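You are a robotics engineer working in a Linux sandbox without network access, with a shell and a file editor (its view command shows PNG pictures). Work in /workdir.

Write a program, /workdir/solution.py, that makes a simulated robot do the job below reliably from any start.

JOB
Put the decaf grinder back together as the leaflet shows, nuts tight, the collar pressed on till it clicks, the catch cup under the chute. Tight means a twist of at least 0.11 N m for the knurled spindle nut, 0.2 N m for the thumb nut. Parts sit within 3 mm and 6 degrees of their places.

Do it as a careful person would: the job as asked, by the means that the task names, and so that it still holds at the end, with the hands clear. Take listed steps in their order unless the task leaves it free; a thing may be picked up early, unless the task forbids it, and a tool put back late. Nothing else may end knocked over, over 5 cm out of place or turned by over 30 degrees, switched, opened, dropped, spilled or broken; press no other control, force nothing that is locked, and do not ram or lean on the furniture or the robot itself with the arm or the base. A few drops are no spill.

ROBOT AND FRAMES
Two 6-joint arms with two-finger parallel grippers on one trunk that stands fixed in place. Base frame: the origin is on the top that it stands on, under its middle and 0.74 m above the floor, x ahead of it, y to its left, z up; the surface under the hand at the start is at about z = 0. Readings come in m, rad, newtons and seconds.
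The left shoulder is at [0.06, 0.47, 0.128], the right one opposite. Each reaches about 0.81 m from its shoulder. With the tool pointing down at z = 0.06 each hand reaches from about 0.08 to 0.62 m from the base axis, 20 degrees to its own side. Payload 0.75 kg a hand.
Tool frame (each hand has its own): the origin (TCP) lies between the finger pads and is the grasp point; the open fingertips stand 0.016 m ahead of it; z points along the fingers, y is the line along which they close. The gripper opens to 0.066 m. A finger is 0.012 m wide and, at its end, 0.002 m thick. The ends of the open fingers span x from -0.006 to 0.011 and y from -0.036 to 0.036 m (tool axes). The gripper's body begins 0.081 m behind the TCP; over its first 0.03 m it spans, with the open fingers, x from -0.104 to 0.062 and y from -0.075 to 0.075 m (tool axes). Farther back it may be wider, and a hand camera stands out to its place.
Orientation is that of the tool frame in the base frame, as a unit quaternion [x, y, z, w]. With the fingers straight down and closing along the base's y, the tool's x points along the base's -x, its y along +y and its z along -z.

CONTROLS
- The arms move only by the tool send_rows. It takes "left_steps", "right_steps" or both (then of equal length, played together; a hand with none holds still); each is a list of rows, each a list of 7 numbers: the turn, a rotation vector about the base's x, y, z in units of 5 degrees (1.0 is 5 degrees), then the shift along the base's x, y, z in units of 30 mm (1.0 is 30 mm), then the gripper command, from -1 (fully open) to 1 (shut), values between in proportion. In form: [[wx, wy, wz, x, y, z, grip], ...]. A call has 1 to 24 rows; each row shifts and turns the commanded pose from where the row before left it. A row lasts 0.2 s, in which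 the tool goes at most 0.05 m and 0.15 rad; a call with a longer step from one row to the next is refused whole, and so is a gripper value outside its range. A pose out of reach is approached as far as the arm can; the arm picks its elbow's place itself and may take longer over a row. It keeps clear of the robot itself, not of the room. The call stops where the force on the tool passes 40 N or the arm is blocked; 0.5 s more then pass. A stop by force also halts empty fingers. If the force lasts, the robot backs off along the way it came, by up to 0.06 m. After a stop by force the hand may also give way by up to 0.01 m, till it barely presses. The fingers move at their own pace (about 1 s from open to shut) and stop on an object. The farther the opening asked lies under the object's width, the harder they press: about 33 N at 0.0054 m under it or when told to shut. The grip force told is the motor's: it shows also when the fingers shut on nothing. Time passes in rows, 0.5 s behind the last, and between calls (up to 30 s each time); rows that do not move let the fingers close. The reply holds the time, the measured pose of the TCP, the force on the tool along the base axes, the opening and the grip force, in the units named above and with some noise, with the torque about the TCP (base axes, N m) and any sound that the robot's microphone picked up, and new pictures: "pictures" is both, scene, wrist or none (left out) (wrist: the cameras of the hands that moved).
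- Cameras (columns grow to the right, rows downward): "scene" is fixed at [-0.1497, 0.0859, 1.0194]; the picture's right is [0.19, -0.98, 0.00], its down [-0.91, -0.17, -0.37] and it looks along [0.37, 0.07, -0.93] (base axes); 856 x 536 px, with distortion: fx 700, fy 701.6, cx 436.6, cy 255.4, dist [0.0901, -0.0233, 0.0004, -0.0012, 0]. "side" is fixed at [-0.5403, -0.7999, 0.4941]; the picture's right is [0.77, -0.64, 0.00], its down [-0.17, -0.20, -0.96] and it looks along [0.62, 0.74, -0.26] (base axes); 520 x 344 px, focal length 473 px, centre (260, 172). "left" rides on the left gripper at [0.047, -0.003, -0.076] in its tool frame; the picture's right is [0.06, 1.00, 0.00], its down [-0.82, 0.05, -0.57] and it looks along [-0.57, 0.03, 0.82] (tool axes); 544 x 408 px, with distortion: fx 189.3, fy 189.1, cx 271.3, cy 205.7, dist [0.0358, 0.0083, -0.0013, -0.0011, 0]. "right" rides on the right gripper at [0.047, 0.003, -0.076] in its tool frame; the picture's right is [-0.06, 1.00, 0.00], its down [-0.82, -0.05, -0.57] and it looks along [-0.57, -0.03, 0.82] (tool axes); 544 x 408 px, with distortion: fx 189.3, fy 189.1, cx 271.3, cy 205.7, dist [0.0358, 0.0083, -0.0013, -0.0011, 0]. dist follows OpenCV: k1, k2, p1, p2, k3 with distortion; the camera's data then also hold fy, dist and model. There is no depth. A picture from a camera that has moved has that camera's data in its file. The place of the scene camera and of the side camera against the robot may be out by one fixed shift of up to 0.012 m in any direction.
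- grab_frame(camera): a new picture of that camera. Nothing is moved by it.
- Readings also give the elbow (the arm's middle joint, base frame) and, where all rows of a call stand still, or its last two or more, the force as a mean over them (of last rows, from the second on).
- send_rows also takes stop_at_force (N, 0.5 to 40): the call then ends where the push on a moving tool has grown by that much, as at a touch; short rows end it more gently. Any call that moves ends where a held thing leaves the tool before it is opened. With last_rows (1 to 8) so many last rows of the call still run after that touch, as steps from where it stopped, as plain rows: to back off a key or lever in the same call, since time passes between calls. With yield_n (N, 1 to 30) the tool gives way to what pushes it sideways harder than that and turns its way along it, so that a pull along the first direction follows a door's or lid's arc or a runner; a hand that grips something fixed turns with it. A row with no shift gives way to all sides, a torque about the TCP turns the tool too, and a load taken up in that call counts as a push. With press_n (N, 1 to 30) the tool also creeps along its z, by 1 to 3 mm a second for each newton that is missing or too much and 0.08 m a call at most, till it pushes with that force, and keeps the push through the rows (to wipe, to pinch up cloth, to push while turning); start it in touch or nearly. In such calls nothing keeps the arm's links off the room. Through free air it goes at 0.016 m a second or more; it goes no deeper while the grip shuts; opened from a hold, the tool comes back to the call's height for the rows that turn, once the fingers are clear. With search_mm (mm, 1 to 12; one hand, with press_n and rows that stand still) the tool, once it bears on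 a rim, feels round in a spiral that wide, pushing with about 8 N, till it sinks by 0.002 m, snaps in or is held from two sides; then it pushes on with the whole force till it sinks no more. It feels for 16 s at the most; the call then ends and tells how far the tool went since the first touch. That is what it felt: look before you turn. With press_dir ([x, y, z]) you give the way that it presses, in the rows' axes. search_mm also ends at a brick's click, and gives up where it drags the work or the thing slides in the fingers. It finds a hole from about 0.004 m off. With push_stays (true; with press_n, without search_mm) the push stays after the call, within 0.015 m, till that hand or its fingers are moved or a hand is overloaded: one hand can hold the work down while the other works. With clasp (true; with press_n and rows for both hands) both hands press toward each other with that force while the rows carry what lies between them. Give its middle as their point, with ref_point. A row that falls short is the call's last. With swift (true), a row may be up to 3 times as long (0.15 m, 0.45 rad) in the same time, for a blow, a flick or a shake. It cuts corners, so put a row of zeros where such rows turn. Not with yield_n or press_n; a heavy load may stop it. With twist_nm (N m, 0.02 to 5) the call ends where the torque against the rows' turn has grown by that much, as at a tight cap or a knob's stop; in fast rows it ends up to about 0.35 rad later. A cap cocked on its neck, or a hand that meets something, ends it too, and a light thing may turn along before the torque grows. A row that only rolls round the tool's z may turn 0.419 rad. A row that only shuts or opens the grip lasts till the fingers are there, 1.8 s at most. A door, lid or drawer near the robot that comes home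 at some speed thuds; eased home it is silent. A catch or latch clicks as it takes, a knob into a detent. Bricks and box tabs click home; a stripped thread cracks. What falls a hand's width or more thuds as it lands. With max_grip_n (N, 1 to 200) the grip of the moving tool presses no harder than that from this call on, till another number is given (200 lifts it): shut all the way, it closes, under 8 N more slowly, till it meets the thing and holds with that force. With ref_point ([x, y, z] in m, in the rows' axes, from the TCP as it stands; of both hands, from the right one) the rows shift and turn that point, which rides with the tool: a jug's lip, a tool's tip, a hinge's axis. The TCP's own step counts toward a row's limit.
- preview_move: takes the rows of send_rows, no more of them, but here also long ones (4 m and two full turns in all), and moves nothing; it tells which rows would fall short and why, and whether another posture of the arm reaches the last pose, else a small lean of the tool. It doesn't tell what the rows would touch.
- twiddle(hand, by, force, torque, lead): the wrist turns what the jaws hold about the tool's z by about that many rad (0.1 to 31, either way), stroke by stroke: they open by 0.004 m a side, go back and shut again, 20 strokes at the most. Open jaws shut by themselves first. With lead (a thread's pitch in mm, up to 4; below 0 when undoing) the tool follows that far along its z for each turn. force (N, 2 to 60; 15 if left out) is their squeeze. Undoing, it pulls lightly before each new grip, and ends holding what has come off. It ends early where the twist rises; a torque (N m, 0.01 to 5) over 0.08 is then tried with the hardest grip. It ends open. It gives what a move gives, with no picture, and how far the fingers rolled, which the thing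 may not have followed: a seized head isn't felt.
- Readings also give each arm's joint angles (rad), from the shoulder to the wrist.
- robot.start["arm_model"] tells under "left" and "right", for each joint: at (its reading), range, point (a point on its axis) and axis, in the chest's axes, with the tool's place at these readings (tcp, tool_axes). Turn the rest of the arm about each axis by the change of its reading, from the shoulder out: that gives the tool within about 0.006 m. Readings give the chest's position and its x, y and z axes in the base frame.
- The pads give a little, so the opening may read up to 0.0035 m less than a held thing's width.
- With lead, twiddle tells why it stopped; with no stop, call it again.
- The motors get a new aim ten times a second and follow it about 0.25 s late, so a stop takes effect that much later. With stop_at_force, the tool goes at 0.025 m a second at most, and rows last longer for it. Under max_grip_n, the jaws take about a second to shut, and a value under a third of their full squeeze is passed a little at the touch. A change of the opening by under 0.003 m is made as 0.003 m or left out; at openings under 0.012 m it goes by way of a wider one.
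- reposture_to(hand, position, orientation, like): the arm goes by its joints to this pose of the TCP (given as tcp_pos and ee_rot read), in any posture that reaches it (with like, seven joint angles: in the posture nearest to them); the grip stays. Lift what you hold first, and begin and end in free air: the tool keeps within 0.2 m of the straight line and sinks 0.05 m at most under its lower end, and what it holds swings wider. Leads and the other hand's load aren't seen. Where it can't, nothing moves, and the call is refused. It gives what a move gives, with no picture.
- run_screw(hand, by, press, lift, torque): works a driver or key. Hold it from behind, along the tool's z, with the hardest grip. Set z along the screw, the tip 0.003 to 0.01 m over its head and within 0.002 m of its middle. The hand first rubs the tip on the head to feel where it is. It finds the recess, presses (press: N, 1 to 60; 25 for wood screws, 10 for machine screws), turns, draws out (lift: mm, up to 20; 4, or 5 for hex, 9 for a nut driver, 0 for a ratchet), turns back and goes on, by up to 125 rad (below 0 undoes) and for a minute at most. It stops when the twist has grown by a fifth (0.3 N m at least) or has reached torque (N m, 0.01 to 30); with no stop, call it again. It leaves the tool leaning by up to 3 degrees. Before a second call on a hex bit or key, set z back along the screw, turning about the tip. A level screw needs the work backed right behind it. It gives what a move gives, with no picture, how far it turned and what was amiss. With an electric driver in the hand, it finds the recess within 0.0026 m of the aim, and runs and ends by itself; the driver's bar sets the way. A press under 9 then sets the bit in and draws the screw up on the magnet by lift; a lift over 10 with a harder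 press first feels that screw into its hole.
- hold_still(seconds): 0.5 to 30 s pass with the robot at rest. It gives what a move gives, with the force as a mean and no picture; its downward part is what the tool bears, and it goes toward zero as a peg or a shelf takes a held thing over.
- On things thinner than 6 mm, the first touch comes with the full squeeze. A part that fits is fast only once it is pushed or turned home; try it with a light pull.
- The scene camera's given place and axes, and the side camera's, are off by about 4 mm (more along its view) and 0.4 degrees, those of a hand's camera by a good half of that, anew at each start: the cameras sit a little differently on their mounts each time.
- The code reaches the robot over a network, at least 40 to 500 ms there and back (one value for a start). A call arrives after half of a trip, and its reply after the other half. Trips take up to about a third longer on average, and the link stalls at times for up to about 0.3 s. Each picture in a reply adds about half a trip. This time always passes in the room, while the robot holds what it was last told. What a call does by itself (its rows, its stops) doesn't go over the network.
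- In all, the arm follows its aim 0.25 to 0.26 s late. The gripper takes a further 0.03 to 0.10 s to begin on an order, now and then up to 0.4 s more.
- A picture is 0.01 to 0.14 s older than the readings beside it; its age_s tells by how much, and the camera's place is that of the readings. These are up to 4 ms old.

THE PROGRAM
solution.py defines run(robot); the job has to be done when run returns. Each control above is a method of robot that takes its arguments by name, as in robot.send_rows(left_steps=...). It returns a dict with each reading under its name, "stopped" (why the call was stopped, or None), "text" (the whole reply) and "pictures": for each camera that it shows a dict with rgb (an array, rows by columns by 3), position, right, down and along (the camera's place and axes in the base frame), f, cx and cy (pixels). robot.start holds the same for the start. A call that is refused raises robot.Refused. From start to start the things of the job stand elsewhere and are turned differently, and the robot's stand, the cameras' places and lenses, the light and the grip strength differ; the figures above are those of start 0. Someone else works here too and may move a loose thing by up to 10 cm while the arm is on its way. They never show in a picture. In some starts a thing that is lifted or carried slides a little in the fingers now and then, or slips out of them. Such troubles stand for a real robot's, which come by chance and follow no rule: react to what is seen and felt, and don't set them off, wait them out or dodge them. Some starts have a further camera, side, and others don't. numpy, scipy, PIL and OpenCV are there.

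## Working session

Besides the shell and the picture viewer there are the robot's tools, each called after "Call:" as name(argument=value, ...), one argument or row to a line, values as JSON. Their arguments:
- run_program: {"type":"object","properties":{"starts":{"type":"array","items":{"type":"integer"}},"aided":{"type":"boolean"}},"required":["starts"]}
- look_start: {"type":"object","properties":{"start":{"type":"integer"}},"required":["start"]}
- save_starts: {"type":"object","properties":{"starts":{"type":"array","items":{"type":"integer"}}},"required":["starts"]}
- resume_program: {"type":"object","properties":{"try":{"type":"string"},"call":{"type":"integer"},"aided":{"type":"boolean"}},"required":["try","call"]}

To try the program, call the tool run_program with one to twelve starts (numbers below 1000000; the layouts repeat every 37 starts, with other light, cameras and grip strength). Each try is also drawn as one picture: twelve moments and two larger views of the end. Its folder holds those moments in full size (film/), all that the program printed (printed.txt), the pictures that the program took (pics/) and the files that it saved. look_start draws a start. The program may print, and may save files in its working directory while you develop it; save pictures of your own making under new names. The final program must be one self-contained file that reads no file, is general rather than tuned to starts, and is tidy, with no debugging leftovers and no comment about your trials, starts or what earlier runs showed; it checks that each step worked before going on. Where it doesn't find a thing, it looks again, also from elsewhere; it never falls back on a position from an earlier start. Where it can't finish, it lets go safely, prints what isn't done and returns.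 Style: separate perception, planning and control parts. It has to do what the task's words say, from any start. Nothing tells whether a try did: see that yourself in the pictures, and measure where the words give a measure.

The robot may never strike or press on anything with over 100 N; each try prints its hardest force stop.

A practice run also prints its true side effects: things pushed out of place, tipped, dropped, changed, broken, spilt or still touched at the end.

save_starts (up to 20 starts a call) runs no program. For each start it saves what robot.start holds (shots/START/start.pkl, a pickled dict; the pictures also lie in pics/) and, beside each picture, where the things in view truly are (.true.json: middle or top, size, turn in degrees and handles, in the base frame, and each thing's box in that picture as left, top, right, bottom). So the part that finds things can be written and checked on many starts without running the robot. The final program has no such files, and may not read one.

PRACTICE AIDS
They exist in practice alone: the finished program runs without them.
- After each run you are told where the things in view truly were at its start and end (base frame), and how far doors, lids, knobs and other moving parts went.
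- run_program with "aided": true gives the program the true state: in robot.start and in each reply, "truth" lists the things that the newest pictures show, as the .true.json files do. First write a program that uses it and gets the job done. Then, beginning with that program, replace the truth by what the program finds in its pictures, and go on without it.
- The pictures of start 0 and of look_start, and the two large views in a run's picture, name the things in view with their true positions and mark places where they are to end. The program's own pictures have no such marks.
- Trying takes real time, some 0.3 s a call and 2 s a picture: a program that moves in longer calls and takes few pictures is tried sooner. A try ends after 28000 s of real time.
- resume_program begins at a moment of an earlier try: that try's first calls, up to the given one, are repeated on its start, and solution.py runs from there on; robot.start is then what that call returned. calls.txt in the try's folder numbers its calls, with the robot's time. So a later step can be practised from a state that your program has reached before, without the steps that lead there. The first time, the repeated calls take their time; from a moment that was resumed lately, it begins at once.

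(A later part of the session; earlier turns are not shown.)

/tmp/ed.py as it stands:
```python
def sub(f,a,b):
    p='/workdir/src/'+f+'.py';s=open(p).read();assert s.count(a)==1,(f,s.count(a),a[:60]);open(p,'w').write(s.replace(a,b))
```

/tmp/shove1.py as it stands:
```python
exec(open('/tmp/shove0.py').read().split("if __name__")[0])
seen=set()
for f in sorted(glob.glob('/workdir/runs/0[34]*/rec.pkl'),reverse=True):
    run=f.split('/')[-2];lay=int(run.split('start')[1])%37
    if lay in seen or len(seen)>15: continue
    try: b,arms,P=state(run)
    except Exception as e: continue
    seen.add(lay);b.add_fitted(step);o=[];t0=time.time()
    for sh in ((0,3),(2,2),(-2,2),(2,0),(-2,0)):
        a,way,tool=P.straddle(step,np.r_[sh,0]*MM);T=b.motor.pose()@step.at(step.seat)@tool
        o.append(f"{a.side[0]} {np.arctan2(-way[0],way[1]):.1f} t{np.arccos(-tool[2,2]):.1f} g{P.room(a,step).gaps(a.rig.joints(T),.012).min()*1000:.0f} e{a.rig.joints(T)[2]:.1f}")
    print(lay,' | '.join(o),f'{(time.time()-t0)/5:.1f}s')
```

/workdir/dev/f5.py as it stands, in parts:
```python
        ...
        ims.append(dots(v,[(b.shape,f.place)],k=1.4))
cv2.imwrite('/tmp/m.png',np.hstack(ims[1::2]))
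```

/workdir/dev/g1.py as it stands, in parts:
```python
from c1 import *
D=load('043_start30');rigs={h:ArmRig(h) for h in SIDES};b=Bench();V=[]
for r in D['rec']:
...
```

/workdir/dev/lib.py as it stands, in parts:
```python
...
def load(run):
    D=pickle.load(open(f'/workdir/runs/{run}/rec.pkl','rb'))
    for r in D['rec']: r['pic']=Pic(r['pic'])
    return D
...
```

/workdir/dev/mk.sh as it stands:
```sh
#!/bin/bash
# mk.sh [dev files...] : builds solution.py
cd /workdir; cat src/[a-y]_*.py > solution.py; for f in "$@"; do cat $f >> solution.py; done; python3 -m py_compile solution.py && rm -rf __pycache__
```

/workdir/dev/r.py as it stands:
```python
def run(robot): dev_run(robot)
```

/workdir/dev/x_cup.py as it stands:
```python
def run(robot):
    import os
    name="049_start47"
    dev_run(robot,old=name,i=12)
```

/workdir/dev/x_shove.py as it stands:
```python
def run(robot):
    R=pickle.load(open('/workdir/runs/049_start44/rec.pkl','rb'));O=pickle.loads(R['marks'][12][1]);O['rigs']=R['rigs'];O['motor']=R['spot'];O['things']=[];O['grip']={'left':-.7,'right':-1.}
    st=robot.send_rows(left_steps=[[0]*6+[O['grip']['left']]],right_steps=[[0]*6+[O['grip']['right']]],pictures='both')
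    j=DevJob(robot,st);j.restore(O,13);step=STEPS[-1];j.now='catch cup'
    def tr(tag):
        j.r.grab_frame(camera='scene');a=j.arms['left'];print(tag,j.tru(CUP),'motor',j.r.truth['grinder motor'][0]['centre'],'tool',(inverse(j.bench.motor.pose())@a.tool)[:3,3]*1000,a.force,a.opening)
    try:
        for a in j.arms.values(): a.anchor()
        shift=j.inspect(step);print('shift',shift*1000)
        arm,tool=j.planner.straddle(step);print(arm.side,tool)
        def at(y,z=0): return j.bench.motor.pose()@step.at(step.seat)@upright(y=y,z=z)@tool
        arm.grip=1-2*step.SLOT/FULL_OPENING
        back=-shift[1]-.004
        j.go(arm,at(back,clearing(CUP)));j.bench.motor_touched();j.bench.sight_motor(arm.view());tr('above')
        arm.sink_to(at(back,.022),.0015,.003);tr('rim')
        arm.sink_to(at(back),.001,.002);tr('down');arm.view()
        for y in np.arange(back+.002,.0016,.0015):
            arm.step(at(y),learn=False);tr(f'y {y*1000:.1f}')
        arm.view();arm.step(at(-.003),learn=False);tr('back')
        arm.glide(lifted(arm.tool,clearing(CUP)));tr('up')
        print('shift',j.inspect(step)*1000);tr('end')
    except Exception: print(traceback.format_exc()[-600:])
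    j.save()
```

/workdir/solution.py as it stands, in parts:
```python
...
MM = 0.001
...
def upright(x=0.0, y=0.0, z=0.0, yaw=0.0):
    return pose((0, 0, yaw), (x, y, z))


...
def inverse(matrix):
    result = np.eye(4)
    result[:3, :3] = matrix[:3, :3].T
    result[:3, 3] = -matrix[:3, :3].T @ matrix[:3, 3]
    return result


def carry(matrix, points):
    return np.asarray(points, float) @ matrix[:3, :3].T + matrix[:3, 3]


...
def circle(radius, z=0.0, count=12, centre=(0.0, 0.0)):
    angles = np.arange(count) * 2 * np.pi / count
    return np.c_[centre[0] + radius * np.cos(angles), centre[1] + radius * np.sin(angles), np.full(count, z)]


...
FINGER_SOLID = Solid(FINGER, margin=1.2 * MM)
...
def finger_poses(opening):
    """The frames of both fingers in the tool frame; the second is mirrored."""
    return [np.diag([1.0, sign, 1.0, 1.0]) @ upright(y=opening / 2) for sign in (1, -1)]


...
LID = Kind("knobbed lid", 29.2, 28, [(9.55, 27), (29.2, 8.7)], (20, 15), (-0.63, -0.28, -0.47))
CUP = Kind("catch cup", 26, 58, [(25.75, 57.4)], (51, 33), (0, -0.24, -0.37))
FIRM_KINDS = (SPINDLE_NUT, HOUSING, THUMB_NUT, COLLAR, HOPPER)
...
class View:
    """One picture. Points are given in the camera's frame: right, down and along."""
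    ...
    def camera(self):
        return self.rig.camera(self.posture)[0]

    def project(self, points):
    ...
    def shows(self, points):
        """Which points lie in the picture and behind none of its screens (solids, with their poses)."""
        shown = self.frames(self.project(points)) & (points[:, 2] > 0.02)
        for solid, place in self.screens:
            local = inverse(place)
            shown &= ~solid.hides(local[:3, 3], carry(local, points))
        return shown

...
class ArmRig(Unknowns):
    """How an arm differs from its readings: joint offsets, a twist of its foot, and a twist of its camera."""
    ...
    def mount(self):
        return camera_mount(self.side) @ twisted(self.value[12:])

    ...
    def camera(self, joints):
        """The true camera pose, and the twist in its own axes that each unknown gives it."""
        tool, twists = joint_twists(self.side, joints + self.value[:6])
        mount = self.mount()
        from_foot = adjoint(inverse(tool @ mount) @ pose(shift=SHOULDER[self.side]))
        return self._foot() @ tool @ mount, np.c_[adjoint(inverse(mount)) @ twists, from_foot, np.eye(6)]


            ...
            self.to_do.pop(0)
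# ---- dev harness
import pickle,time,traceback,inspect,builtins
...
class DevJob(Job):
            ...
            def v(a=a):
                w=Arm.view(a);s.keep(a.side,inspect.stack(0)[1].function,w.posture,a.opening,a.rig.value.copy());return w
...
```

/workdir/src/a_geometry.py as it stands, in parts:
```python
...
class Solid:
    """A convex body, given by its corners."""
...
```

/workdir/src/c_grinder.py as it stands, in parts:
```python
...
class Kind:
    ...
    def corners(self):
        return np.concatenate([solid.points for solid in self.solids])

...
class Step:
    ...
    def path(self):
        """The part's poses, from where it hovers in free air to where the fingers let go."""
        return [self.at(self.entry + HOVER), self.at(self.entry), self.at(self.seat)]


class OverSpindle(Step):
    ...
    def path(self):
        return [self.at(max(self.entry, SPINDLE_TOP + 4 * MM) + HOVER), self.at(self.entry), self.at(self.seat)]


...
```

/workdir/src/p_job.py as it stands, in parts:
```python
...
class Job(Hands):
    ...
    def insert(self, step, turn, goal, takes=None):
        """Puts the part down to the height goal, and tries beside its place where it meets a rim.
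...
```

```bash
cd /workdir; export OMP_NUM_THREADS=1 OPENBLAS_NUM_THREADS=1; cat > /tmp/chute.py <<'EOF'
import pickle,numpy as np
exec(open('/workdir/solution.py').read().split('# ---- dev harness')[0])
np.set_printoptions(precision=0,suppress=True,linewidth=200)
tiles=[];cands=[]
for run in ('049_start44','049_start47','049_start53','050_start44','043_start30','043_start33','043_start139','043_start131'):
    R=pickle.load(open(f'/workdir/runs/{run}/rec.pkl','rb'))
    for r in R['rec']:
        if 'catch cup' not in r['tag'] or r['hand']=='scene' or r['fitted']<12: continue
        rig=ArmRig(r['hand']);rig.value=r['rig'];cam=rig.camera(r['q'])[0];M=upright(*r['motor'][:2],0,r['motor'][2]);eye=(inverse(M)@cam)[:3,3]
        d=np.linalg.norm(eye-[0,-.038,.087])
        if d<.16: cands.append((run,r,eye,d))
chosen_=[]
for run,r,eye,d in sorted(cands,key=lambda c:-abs(c[2][0])/c[3]**1.5):
    p=dict(r['pic']);p['rgb']=cv2.imdecode(p['jpg'],1);rig=ArmRig(r['hand']);rig.value=r['rig'];v=View(p,rig,r['q']);M=upright(*r['motor'][:2],0,r['motor'][2]);pl=inverse(v.camera)@M
    v.screens=[(FINGER_SOLID,inverse(rig.mount())@f) for f in finger_poses(r['opening'])]
    if not v.shows(carry(pl,[[0,-.04,.085],[0,-.03,.092]])).all() or any(np.linalg.norm(eye-e)<.03 for e in chosen_): continue
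    chosen_.append(eye);c=v.project(carry(pl,[0,-.038,.087])).astype(int);S=4;H=60
    im=cv2.copyMakeBorder(p['rgb'],H,H,H,H,cv2.BORDER_CONSTANT)[c[1]:c[1]+2*H,c[0]:c[0]+2*H,::-1]
    t=cv2.resize(np.clip(im*1.6,0,255).astype(np.uint8),None,fx=S,fy=S,interpolation=cv2.INTER_CUBIC)
    for y in range(-60,-19,10):
        for z in range(70,111,10):
            q=tuple(np.round((v.project(carry(pl,[0,y*MM,z*MM]))-c+H+.5)*S-.5).astype(int).tolist());cv2.circle(t,q,2,(0,0,255) if (y,z)!=(-50,80) else (0,255,0),-1)
            if z==70 or y==-60: cv2.putText(t,f'{y},{z}',q,0,.35,(255,255,0))
    cv2.putText(t,str(eye*1000),(4,14),0,.5,(255,255,255));tiles.append(t)
    if len(tiles)==6:break
tiles+=[tiles[0]*0]*(6-len(tiles));cv2.imwrite('/tmp/m.png',np.vstack([np.hstack(tiles[:3]),np.hstack(tiles[3:])]))
EOF
timeout 300 python3 /tmp/chute.py
```

```text
(no output)
```

View /tmp/m.png

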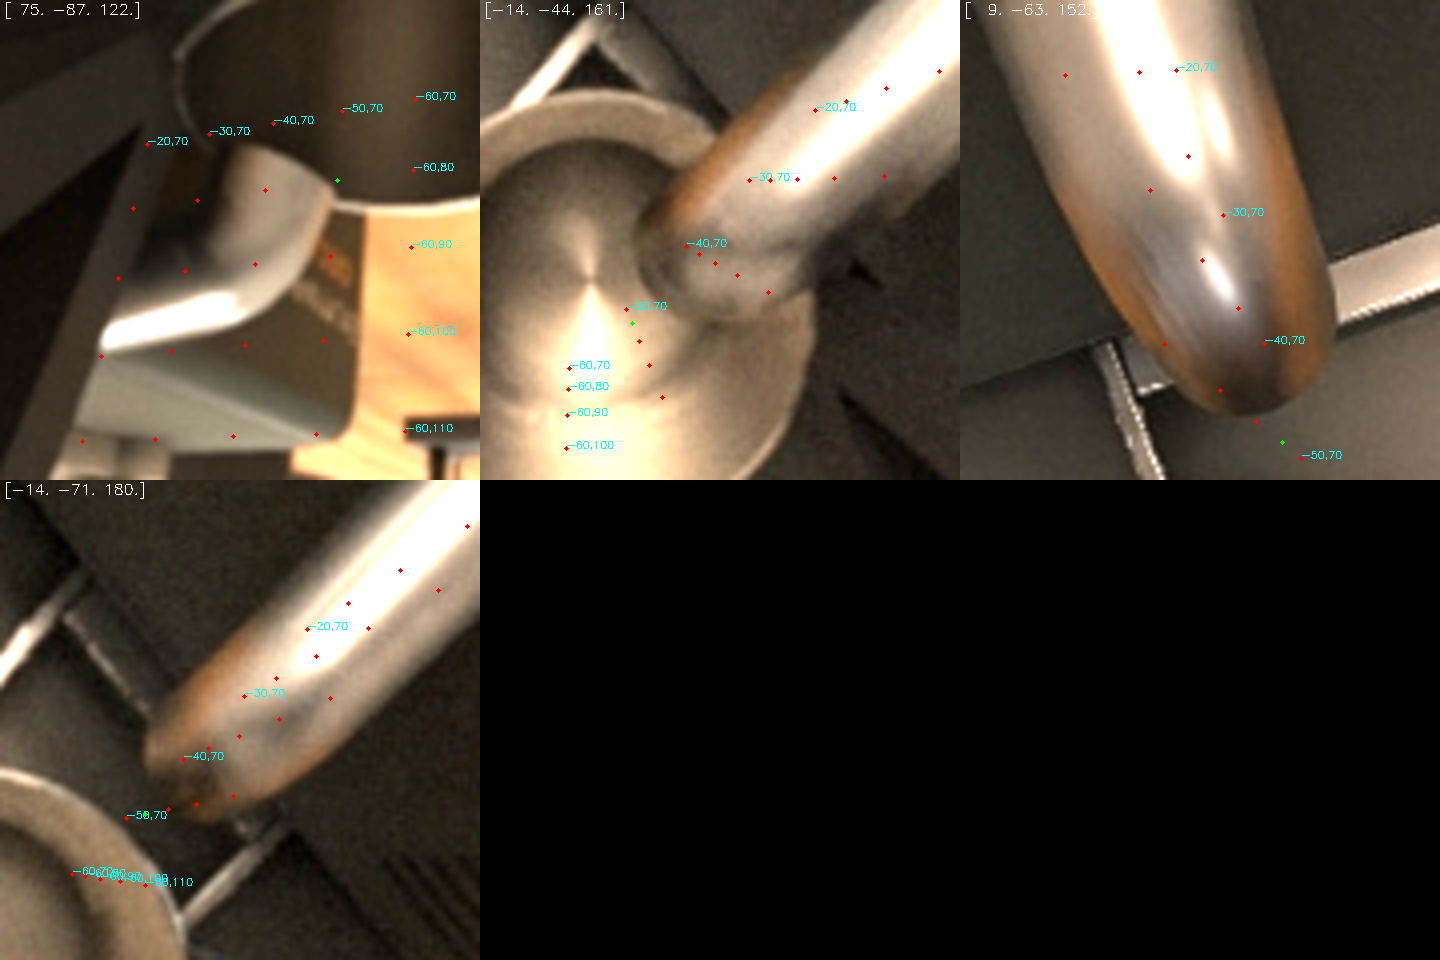

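```bash
cd /workdir; export OMP_NUM_THREADS=1 OPENBLAS_NUM_THREADS=1; cat > /tmp/e5.py <<'EOF'
import sys,re; sys.path.insert(0,'/tmp')
from ed import sub
sub('c_grinder','''    chute = np.array([[-8.0, -50.0, 77.0], [8.0, -18.0, 100.0]]) * MM
    blocks = [Solid(corners(*body), 2 * MM), Solid(corners(*chute), 2 * MM)]
''','''    chute = np.r_[circle(8, 77, 8, (0, -42)), circle(8, 88, 8, (0, -40)), corners((-8, -36, 77), (8, -18, 100))] * MM
    blocks = [Solid(corners(*body), 2 * MM), Solid(chute, 2.5 * MM)]
''')
sub('c_grinder','''        self.solids = [Solid(corners(*box)) for box in (self.plate, self.body, self.chute)]
''','''        self.solids = [Solid(corners(*self.plate)), Solid(corners(*self.body)), Solid(self.chute)]
''')
sub('c_grinder','NEAR, SLOT, PLAY = 1.6 * MM, 12 * MM, 3 * MM','NEAR, SLOT, PLAY = 1.6 * MM, 9.5 * MM, 2.5 * MM')
EOF
python3 /tmp/e5.py; awk 'length>120 {print FILENAME": "FNR}' src/*.py; dev/mk.sh dev/h.py dev/r.py; sed -i 's/gaps(a.rig.joints(T),.012)/gaps(a.rig.joints(T),step.SLOT)/' /tmp/shove1.py; timeout 550 python3 /tmp/shove1.py
```

```text
36 l -0.4 t0.6 g5 e1.1 | l -0.4 t0.6 g5 e1.1 | l -0.2 t0.6 g4 e1.2 | l -0.6 t0.5 g4 e0.8 | l -0.2 t0.6 g4 e1.2 0.2s
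16 l 0.4 t0.6 g6 e2.1 | r -0.8 t0.3 g1 e1.3 | l 0.8 t0.3 g2 e1.8 | r -1.0 t0.5 g1 e1.4 | r 1.2 t0.5 g0 e1.1 0.5s
10 l -0.4 t0.6 g5 e1.5 | l -0.8 t0.3 g2 e1.2 | l 0.8 t0.3 g2 e1.0 | l -1.0 t0.6 g3 e1.1 | l 0.8 t0.3 g2 e1.0 0.3s
7 l -0.4 t0.6 g6 e1.1 | l -0.4 t0.6 g6 e1.1 | l -0.2 t0.6 g4 e1.3 | l -0.8 t0.3 g1 e0.8 | l -0.2 t0.6 g4 e1.3 0.2s
12 l -0.4 t0.6 g5 e1.9 | l -0.8 t0.5 g3 e1.7 | l 0.8 t0.3 g2 e1.6 | l -1.2 t0.6 g1 e1.5 | l 0.8 t0.3 g2 e1.6 0.3s
33 l 0.4 t0.6 g5 e1.7 | l -0.8 t0.3 g2 e1.2 | l 0.8 t0.5 g3 e1.5 | l -1.2 t0.5 g1 e1.1 | l 1.2 t0.5 g1 e1.3 0.3s
32 l 0.4 t0.6 g5 e1.6 | l -0.8 t0.5 g2 e2.1 | l 0.8 t0.5 g3 e1.8 | l -1.2 t0.5 g1 e2.0 | l 1.2 t0.5 g1 e2.0 0.3s
31 l 0.4 t0.6 g5 e1.4 | l -0.8 t0.3 g2 e0.9 | r 0.8 t0.6 g4 e1.1 | r -1.2 t0.6 g1 e0.9 | r 1.2 t0.6 g1 e1.0 0.3s
30 l 0.4 t0.6 g5 e1.5 | l -0.8 t0.3 g1 e1.3 | r 0.8 t0.6 g4 e1.0 | r -1.2 t0.6 g1 e0.7 | l 1.2 t0.6 g1 e1.1 0.4s
15 l -0.4 t0.6 g5 e1.4 | l -0.8 t0.6 g4 e1.1 | l -0.2 t0.6 g4 e1.5 | l -1.0 t0.5 g2 e0.9 | l -0.2 t0.6 g4 e1.5 0.3s
28 l -0.4 t0.6 g5 e1.5 | l -0.8 t0.5 g3 e1.7 | l 0.8 t0.5 g2 e2.1 | l -1.2 t0.5 g1 e1.9 | l 1.2 t0.5 g1 e2.0 0.5s
25 l -0.4 t0.6 g5 e1.9 | l -0.8 t0.5 g3 e2.1 | l 0.8 t0.5 g2 e2.4 | l -1.2 t0.5 g1 e2.2 | l 1.2 t0.5 g1 e2.3 0.4s
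23 l -0.4 t0.6 g5 e1.5 | l -0.8 t0.5 g3 e1.8 | l 0.8 t0.5 g2 e2.1 | l -1.2 t0.5 g1 e1.9 | l 1.2 t0.5 g1 e2.0 0.4s
20 l -0.4 t0.6 g5 e1.7 | l -0.8 t0.5 g3 e1.9 | l 0.8 t0.5 g2 e2.2 | l -1.2 t0.5 g1 e2.1 | l 1.2 t0.5 g1 e2.2 0.4s
34 l -0.4 t0.6 g5 e1.5 | l -0.8 t0.5 g3 e1.8 | l 0.8 t0.5 g2 e2.1 | l -1.2 t0.5 g1 e1.9 | l 1.2 t0.5 g1 e2.0 0.4s
29 l -0.4 t0.6 g5 e1.9 | l -0.8 t0.5 g3 e2.0 | l 0.8 t0.5 g2 e2.3 | l -1.2 t0.5 g1 e2.2 | l 1.2 t0.5 g1 e2.2 0.4s
```

```bash
cd /workdir && ls src dev runs | tail -80 && cat dev/x_cup.py && cat dev/mk.sh dev/final.sh
```

```text
035_start129
035_start130
035_start131
035_start132
035_start133
035_start134
035_start135
035_start136
035_start137
035_start139
035_start140
036_start30
036_start31
036_start32
036_start33
037_start32
038_start30
039_start31
040_start32
041_start34
041_start67
042_start34
042_start67
043_start131
043_start134
043_start136
043_start139
043_start15
043_start16
043_start30
043_start31
043_start32
043_start33
044_start16
045_start49
046_start269087
046_start298536
046_start323096
046_start355414
046_start389835
046_start530109
046_start607496
046_start622129
046_start626109
046_start683614
047_start16
048_start16
048_start44
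048_start47
048_start73
049_start44
049_start47
049_start53
049_start73
050_start44
051_start44
052_start47
053_start103550
053_start140317
053_start244281
053_start247996
053_start2504
053_start272642
053_start399043
053_start491671
053_start582137
053_start84137

src:
a_geometry.py
b_robot.py
c_grinder.py
d_fit.py
e_survey.py
f_overhead.py
g_bench.py
k_plan.py
m_arm.py
p_job.py
z_run.py
def run(robot):
    import os
    name="049_start47"
    dev_run(robot,old=name,i=12)
#!/bin/bash
# mk.sh [dev files...] : builds solution.py
cd /workdir; cat src/[a-y]_*.py > solution.py; for f in "$@"; do cat $f >> solution.py; done; python3 -m py_compile solution.py && rm -rf __pycache__
#!/bin/bash
cd /workdir; cat src/[a-z]_*.py | grep -v -E '^\s+self\.last = |\.score = score$' > solution.py; python3 -m py_compile solution.py && rm -rf __pycache__
```

```bash
cd /workdir && diff -ru /tmp/src_bak9 src | grep -v pycache
```

```text
diff -ru /tmp/src_bak9/c_grinder.py src/c_grinder.py
--- /tmp/src_bak9/c_grinder.py	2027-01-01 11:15:08.495508046 +0000
+++ src/c_grinder.py	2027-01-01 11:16:14.641924918 +0000
@@ -64,13 +64,13 @@
     rail_width = 3.65 * MM
     cup_stop = -24.0 * MM
     tint = (-0.35, -0.36, -0.41)
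-    chute = np.array([[-8.0, -50.0, 77.0], [8.0, -18.0, 100.0]]) * MM
-    blocks = [Solid(corners(*body), 2 * MM), Solid(corners(*chute), 2 * MM)]
+    chute = np.r_[circle(8, 77, 8, (0, -42)), circle(8, 88, 8, (0, -40)), corners((-8, -36, 77), (8, -18, 100))] * MM
+    blocks = [Solid(corners(*body), 2 * MM), Solid(chute, 2.5 * MM)]
 
     def __init__(self):
         self.bare_posts = [self.spindle, self.stud, self.stud * [-1, 1, 1]]
         self.fitted, self.covers = [], {}
-        self.solids = [Solid(corners(*box)) for box in (self.plate, self.body, self.chute)]
+        self.solids = [Solid(corners(*self.plate)), Solid(corners(*self.body)), Solid(self.chute)]
         self.solids += [cylinder(4 * MM, post[2] + MM).moved(upright(*post[:2])) for post in self.bare_posts]
         self.solids.append(Solid(corners(self.rail_end * [-1.07, 1, 0], self.rail_end * [1.07, 0, 1])))
 
@@ -324,21 +324,22 @@
 
 class Sliding(Step):
     """A cup that slides in along the motor's y, between two rails and nearly up to a stop."""
-    # How far it is slid, how much farther the stop is felt for, and how far from the stop it is left.
-    RUN, TO_STOP, PLAY = 27 * MM, 4 * MM, 1.2 * MM
-    # If it looks short of its place by more than this, it is pushed on, with the fingers this far apart.
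-    SHORT, SLOT = 0.5 * MM, 12 * MM
+    RUN = 27 * MM
+    # Its bright rim shows mostly by its inner edge, so it looks shifted toward the motor by this much.
+    GLARE = upright(y=1.2 * MM)
+    # Unless it is this near to its place, it is pushed. The fingers then leave a slot, with play before the wall.
+    NEAR, SLOT, PLAY = 1.6 * MM, 9.5 * MM, 2.5 * MM
 
     def path(self):
         outside = upright(y=-self.RUN) @ self.at(self.entry)
         return [lifted(outside, Motor.body[1, 2]), lifted(outside, Motor.body[1, 2] / 2), outside, self.at(self.entry)]
 
 
-HOVER = 0.025
+HOVER, TOLERANCE = 25 * MM, 3 * MM
 SPINDLE, SPINDLE_TOP = (0, 31), 155 * MM
 STEPS = (Step(BEARING, SPINDLE, 155, 100), Step(SWEEPER, SPINDLE, 155, 108), Step(CONE, SPINDLE, 155, 117),
          Step(BUSH, SPINDLE, 155, 137), Screwing(SPINDLE_NUT, SPINDLE, 155, 154.4, 146.8, 0.11),
          OverSpindle(HOUSING, SPINDLE, 120, 100),
          Screwing(THUMB_NUT, (-66, 31), 120, 115.5, 108, 0.2), Screwing(THUMB_NUT, (66, 31), 120, 115.5, 108, 0.2),
          OverSpindle(RING, SPINDLE, 134, 114), Clicking(COLLAR, SPINDLE, 140, 126),
-         OverSpindle(HOPPER, SPINDLE, 156, 145), Step(LID, SPINDLE, 220, 213), Sliding(CUP, (0, -54.5), 15, 12))
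+         OverSpindle(HOPPER, SPINDLE, 156, 145), Step(LID, SPINDLE, 220, 213), Sliding(CUP, (0, -54.8), 15, 12))
diff -ru /tmp/src_bak9/k_plan.py src/k_plan.py
--- /tmp/src_bak9/k_plan.py	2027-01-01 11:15:08.496120687 +0000
+++ src/k_plan.py	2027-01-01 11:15:08.532630093 +0000
@@ -383,20 +383,25 @@
                 peeks.append((yaw, arm, tool))
         return [peek[1:] for peek in peeks[:3]]
 
-    def straddle(self, step):
-        """The arm, and its tool's pose in the frame of a cup on the motor, that best straddle the cup's outer wall."""
-        place, options = self.bench.motor.pose() @ step.at(step.seat), []
+    def straddle(self, step, shift):
+        """How a cup on the motor is best pushed by a shift, with one finger on either side of its wall.
+
+        Returns the arm, the way of the push and the tool's pose at the touch, both in the cup's frame.
+        """
+        kind, options = step.kind, []
+        place, wished = self.bench.motor.pose() @ step.at(step.seat), np.arctan2(-shift[0], max(shift[1], 0.0))
         for arm in self.arms.values():
             room = self.room(arm, step)
-            for turn, side, tilt in product(np.arange(-2, 3) / 5, (1, -1), np.arange(-6, 8) / 10):
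-                centred = grasp_pose(step.kind, np.eye(4), turn + np.arccos(side), tilt, 0.006)
-                tool = centred @ upright(y=-side * (step.kind.rims[0, 0] - step.SLOT / 2))
-                cost = room.cost([place @ tool, place @ lifted(tool, clearing(step.kind))], step.SLOT)
-                options.append((cost + 4 * abs(turn) + abs(tilt), arm, tool))
-        cost, arm, tool = min(options, key=lambda option: option[0])
+            for turn, flip, tilt in product(np.arange(-7, 8) / 5, (0, np.pi), np.arange(-4, 5) * 0.15):
+                way = carry(upright(yaw=turn), [0, 1, 0])
+                on_rim = way * (step.SLOT / 2 - kind.radius) + [0, 0, kind.height]
+                tool = pointing_down(on_rim, turn + flip, tilt) @ upright(x=-2 * MM, z=2 * MM)
+                cost = room.cost([place @ tool, place @ lifted(tool, clearing(kind))], step.SLOT, 0.0)
+                options.append((cost + 6 * (turn - wished) ** 2 + abs(tilt), arm, way, tool))
+        cost, arm, way, tool = min(options, key=lambda option: option[0])
         if cost == np.inf:
-            raise Mishap(f"no hand can get at the {step.kind.name}")
-        return arm, tool
+            raise Mishap(f"no hand can get at the {kind.name}")
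+        return arm, way, tool
 
     def parkings(self, arm, kind, held, wished=None):
         """Poses on the table to which an arm can bring its part, the best first, and if possible at the wished place.
diff -ru /tmp/src_bak9/p_job.py src/p_job.py
--- /tmp/src_bak9/p_job.py	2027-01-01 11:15:08.496177727 +0000
+++ src/p_job.py	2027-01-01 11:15:08.532134603 +0000
@@ -395,68 +395,67 @@
             raise Mishap(f"the {step.kind.name} has not clicked")
 
     def slide(self, step, turn):
-        """Slides the part in just above its floor, and trims its place by eye before it is let down."""
+        """Slides the cup in just above its floor, as far as the hand has room for, and lets it down."""
         load, arm = self.load, self.load.arm
-        *_, outside, inside = (place @ turn for place in step.path())
+        outside, inside = step.path()[-2] @ turn, step.GLARE @ step.at(step.entry) @ turn
         motor = self.take_aim(step)
         arm.glide(load.tool_for(motor @ lifted(outside, 0.02)), pace=0.4)
         motor = self.take_aim(step)
         arm.sink_to(load.tool_for(motor @ outside), slack=0.001)
         motor = self.take_aim(step)
         arm.glide(load.tool_for(motor @ upright(y=-0.005) @ inside), pace=0.2, learn=False)
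-        for _ in range(5):
+        for _ in range(4):
             arm.step(load.tool_for(motor @ inside), learn=False)
             motor = self.take_aim(step)
             if gap(load.place[:3, 3], (motor @ inside)[:3, 3]) < 0.0012:
                 break
-        if gap(load.place[:3, 3], (motor @ inside)[:3, 3]) > 0.0025:
-            raise Mishap(f"the {step.kind.name} does not go into its place")
-        self.nestle(step)
-
-    def nestle(self, step):
-        """Brings the part that hangs between its rails gently up to its stop, eases it off and lets it down."""
-        load, arm = self.load, self.load.arm
-        start, inward = arm.tool, self.bench.motor.pose()[:3, 1]
-        arm.feel(step.TO_STOP * inward, stride=0.001, give=0.002)
-        advance = (arm.tool - start)[:3, 3] @ inward
-        arm.settle(pose(shift=max(advance - step.PLAY, 0.0) * inward) @ start, learn=False)
+        if gap(load.place[:3, 3], (motor @ inside)[:3, 3]) > 0.007:
+            raise Mishap(f"the {step.kind.name} does not go between its rails")
         arm.feel((load.place[2, 3] - step.seat + 0.004) * DOWN, stride=0.001, give=0.0015)
 
     def inspect(self, step):
-        """Looks from above at a part that was slid in. Returns by how much it is seen to be short of its place."""
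+        """Looks from above at the cup between its rails. Returns the shift that it is seen to need."""
         place = carry(self.bench.motor.pose(), [*step.place, 0])
         for arm, tool in self.planner.peeks(Thing(step.kind, Spot(*place[:2], floor=0.07))):
             self.go(arm, tool)
             self.bench.motor_touched()
             if (shift := self.bench.sight_fitted(arm.view(), step)) is not None:
-                return shift[1]
-        return 0.0
+                return carry(step.GLARE, shift)
+        return np.zeros(3)
 
-    def shove(self, step, short, beyond):
-        """Pushes a cup by its outer wall, from short of its place to that place or a little beyond."""
-        arm, straddle = self.planner.straddle(step)
-        motor, outside, clear = self.bench.motor.pose(), -short - 0.004, clearing(step.kind)
-
-        def tool_at(inward, height=0.0):
-            return motor @ step.at(step.seat + height) @ upright(y=inward) @ straddle
+    def shove(self, step, shift):
+        """Straddles the cup's wall with the fingers, and pushes it by a shift as nearly as the room allows."""
+        arm, way, straddle = self.planner.straddle(step, shift)
+        motor, clear = self.bench.motor.pose(), clearing(step.kind)
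+        cup = Thing(step.kind, Spot(*carry(motor, [*step.place, 0] - shift)[:2], floor=step.seat))
+
+        def tool_at(push, height=0.0):
+            place = upright(*cup.spot.value[:2], step.seat + height, heading(motor[:, 0]))
+            return place @ pose(shift=push * way) @ straddle
 
         arm.grip = 1 - 2 * step.SLOT / FULL_OPENING
-        self.go(arm, tool_at(outside, clear))
-        motor = self.motor_near(arm.view(), step)
-        arm.sink_to(tool_at(outside, clear - 0.015), tolerance=0.0015, slack=0.003)
-        if arm.sink_to(tool_at(outside), tolerance=0.001, slack=0.002) < 0.004:
-            for inward in [*np.arange(outside + 0.002, beyond, 0.0015), beyond, -0.003]:
-                arm.step(tool_at(inward), learn=False)
-        arm.glide(lifted(arm.tool, clear))
+        self.go(arm, tool_at(-step.PLAY, clear))
+        self.sight(arm, cup)
+        arm.sink_to(tool_at(-step.PLAY, clear - 0.015), tolerance=0.001, slack=0.003)
+        if arm.sink_to(tool_at(-step.PLAY), tolerance=0.001, slack=0.002) < 0.004:
+            for push in [*np.arange(-MM, shift @ way - MM / 2, 1.5 * MM), shift @ way]:
+                arm.step(tool_at(push), learn=False)
+            if (tool_at(shift @ way) - arm.tool)[:3, 3] @ motor[:3, :3] @ way > 0.5 * MM:
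+                arm.step(tool_at(shift @ way), learn=False)
+            arm.step(tool_at(shift @ way - step.PLAY), learn=False)
+        arm.glide(lifted(arm.tool, clear), pace=0.3)
 
     def trim(self, step):
-        """Pushes a part that was slid in farther, for as long as it is seen to be short of its place."""
-        shoves = 0
-        while (short := self.inspect(step)) > step.SHORT:
-            if shoves == 3:
-                raise Stuck(f"the {step.kind.name} stays {short / MM:.1f} mm short of its place")
-            self.shove(step, short, shoves * MM)
-            shoves += 1
+        """Pushes the cup nearer to its place while it is seen to be short of it, or to one side."""
+        shift = self.inspect(step)
+        for _ in range(3):
+            if np.hypot(shift[0], max(shift[1], 0.0)) < step.NEAR:
+                break
+            with suppress(Mishap):
+                self.shove(step, shift)
+            shift = self.inspect(step)
+        if np.linalg.norm(shift) > TOLERANCE:
+            raise Stuck(f"the {step.kind.name} stays {np.linalg.norm(shift) / MM:.1f} mm off its place")
 
     def back_out(self, step):
         """Takes the part back to where it hovered."""
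```

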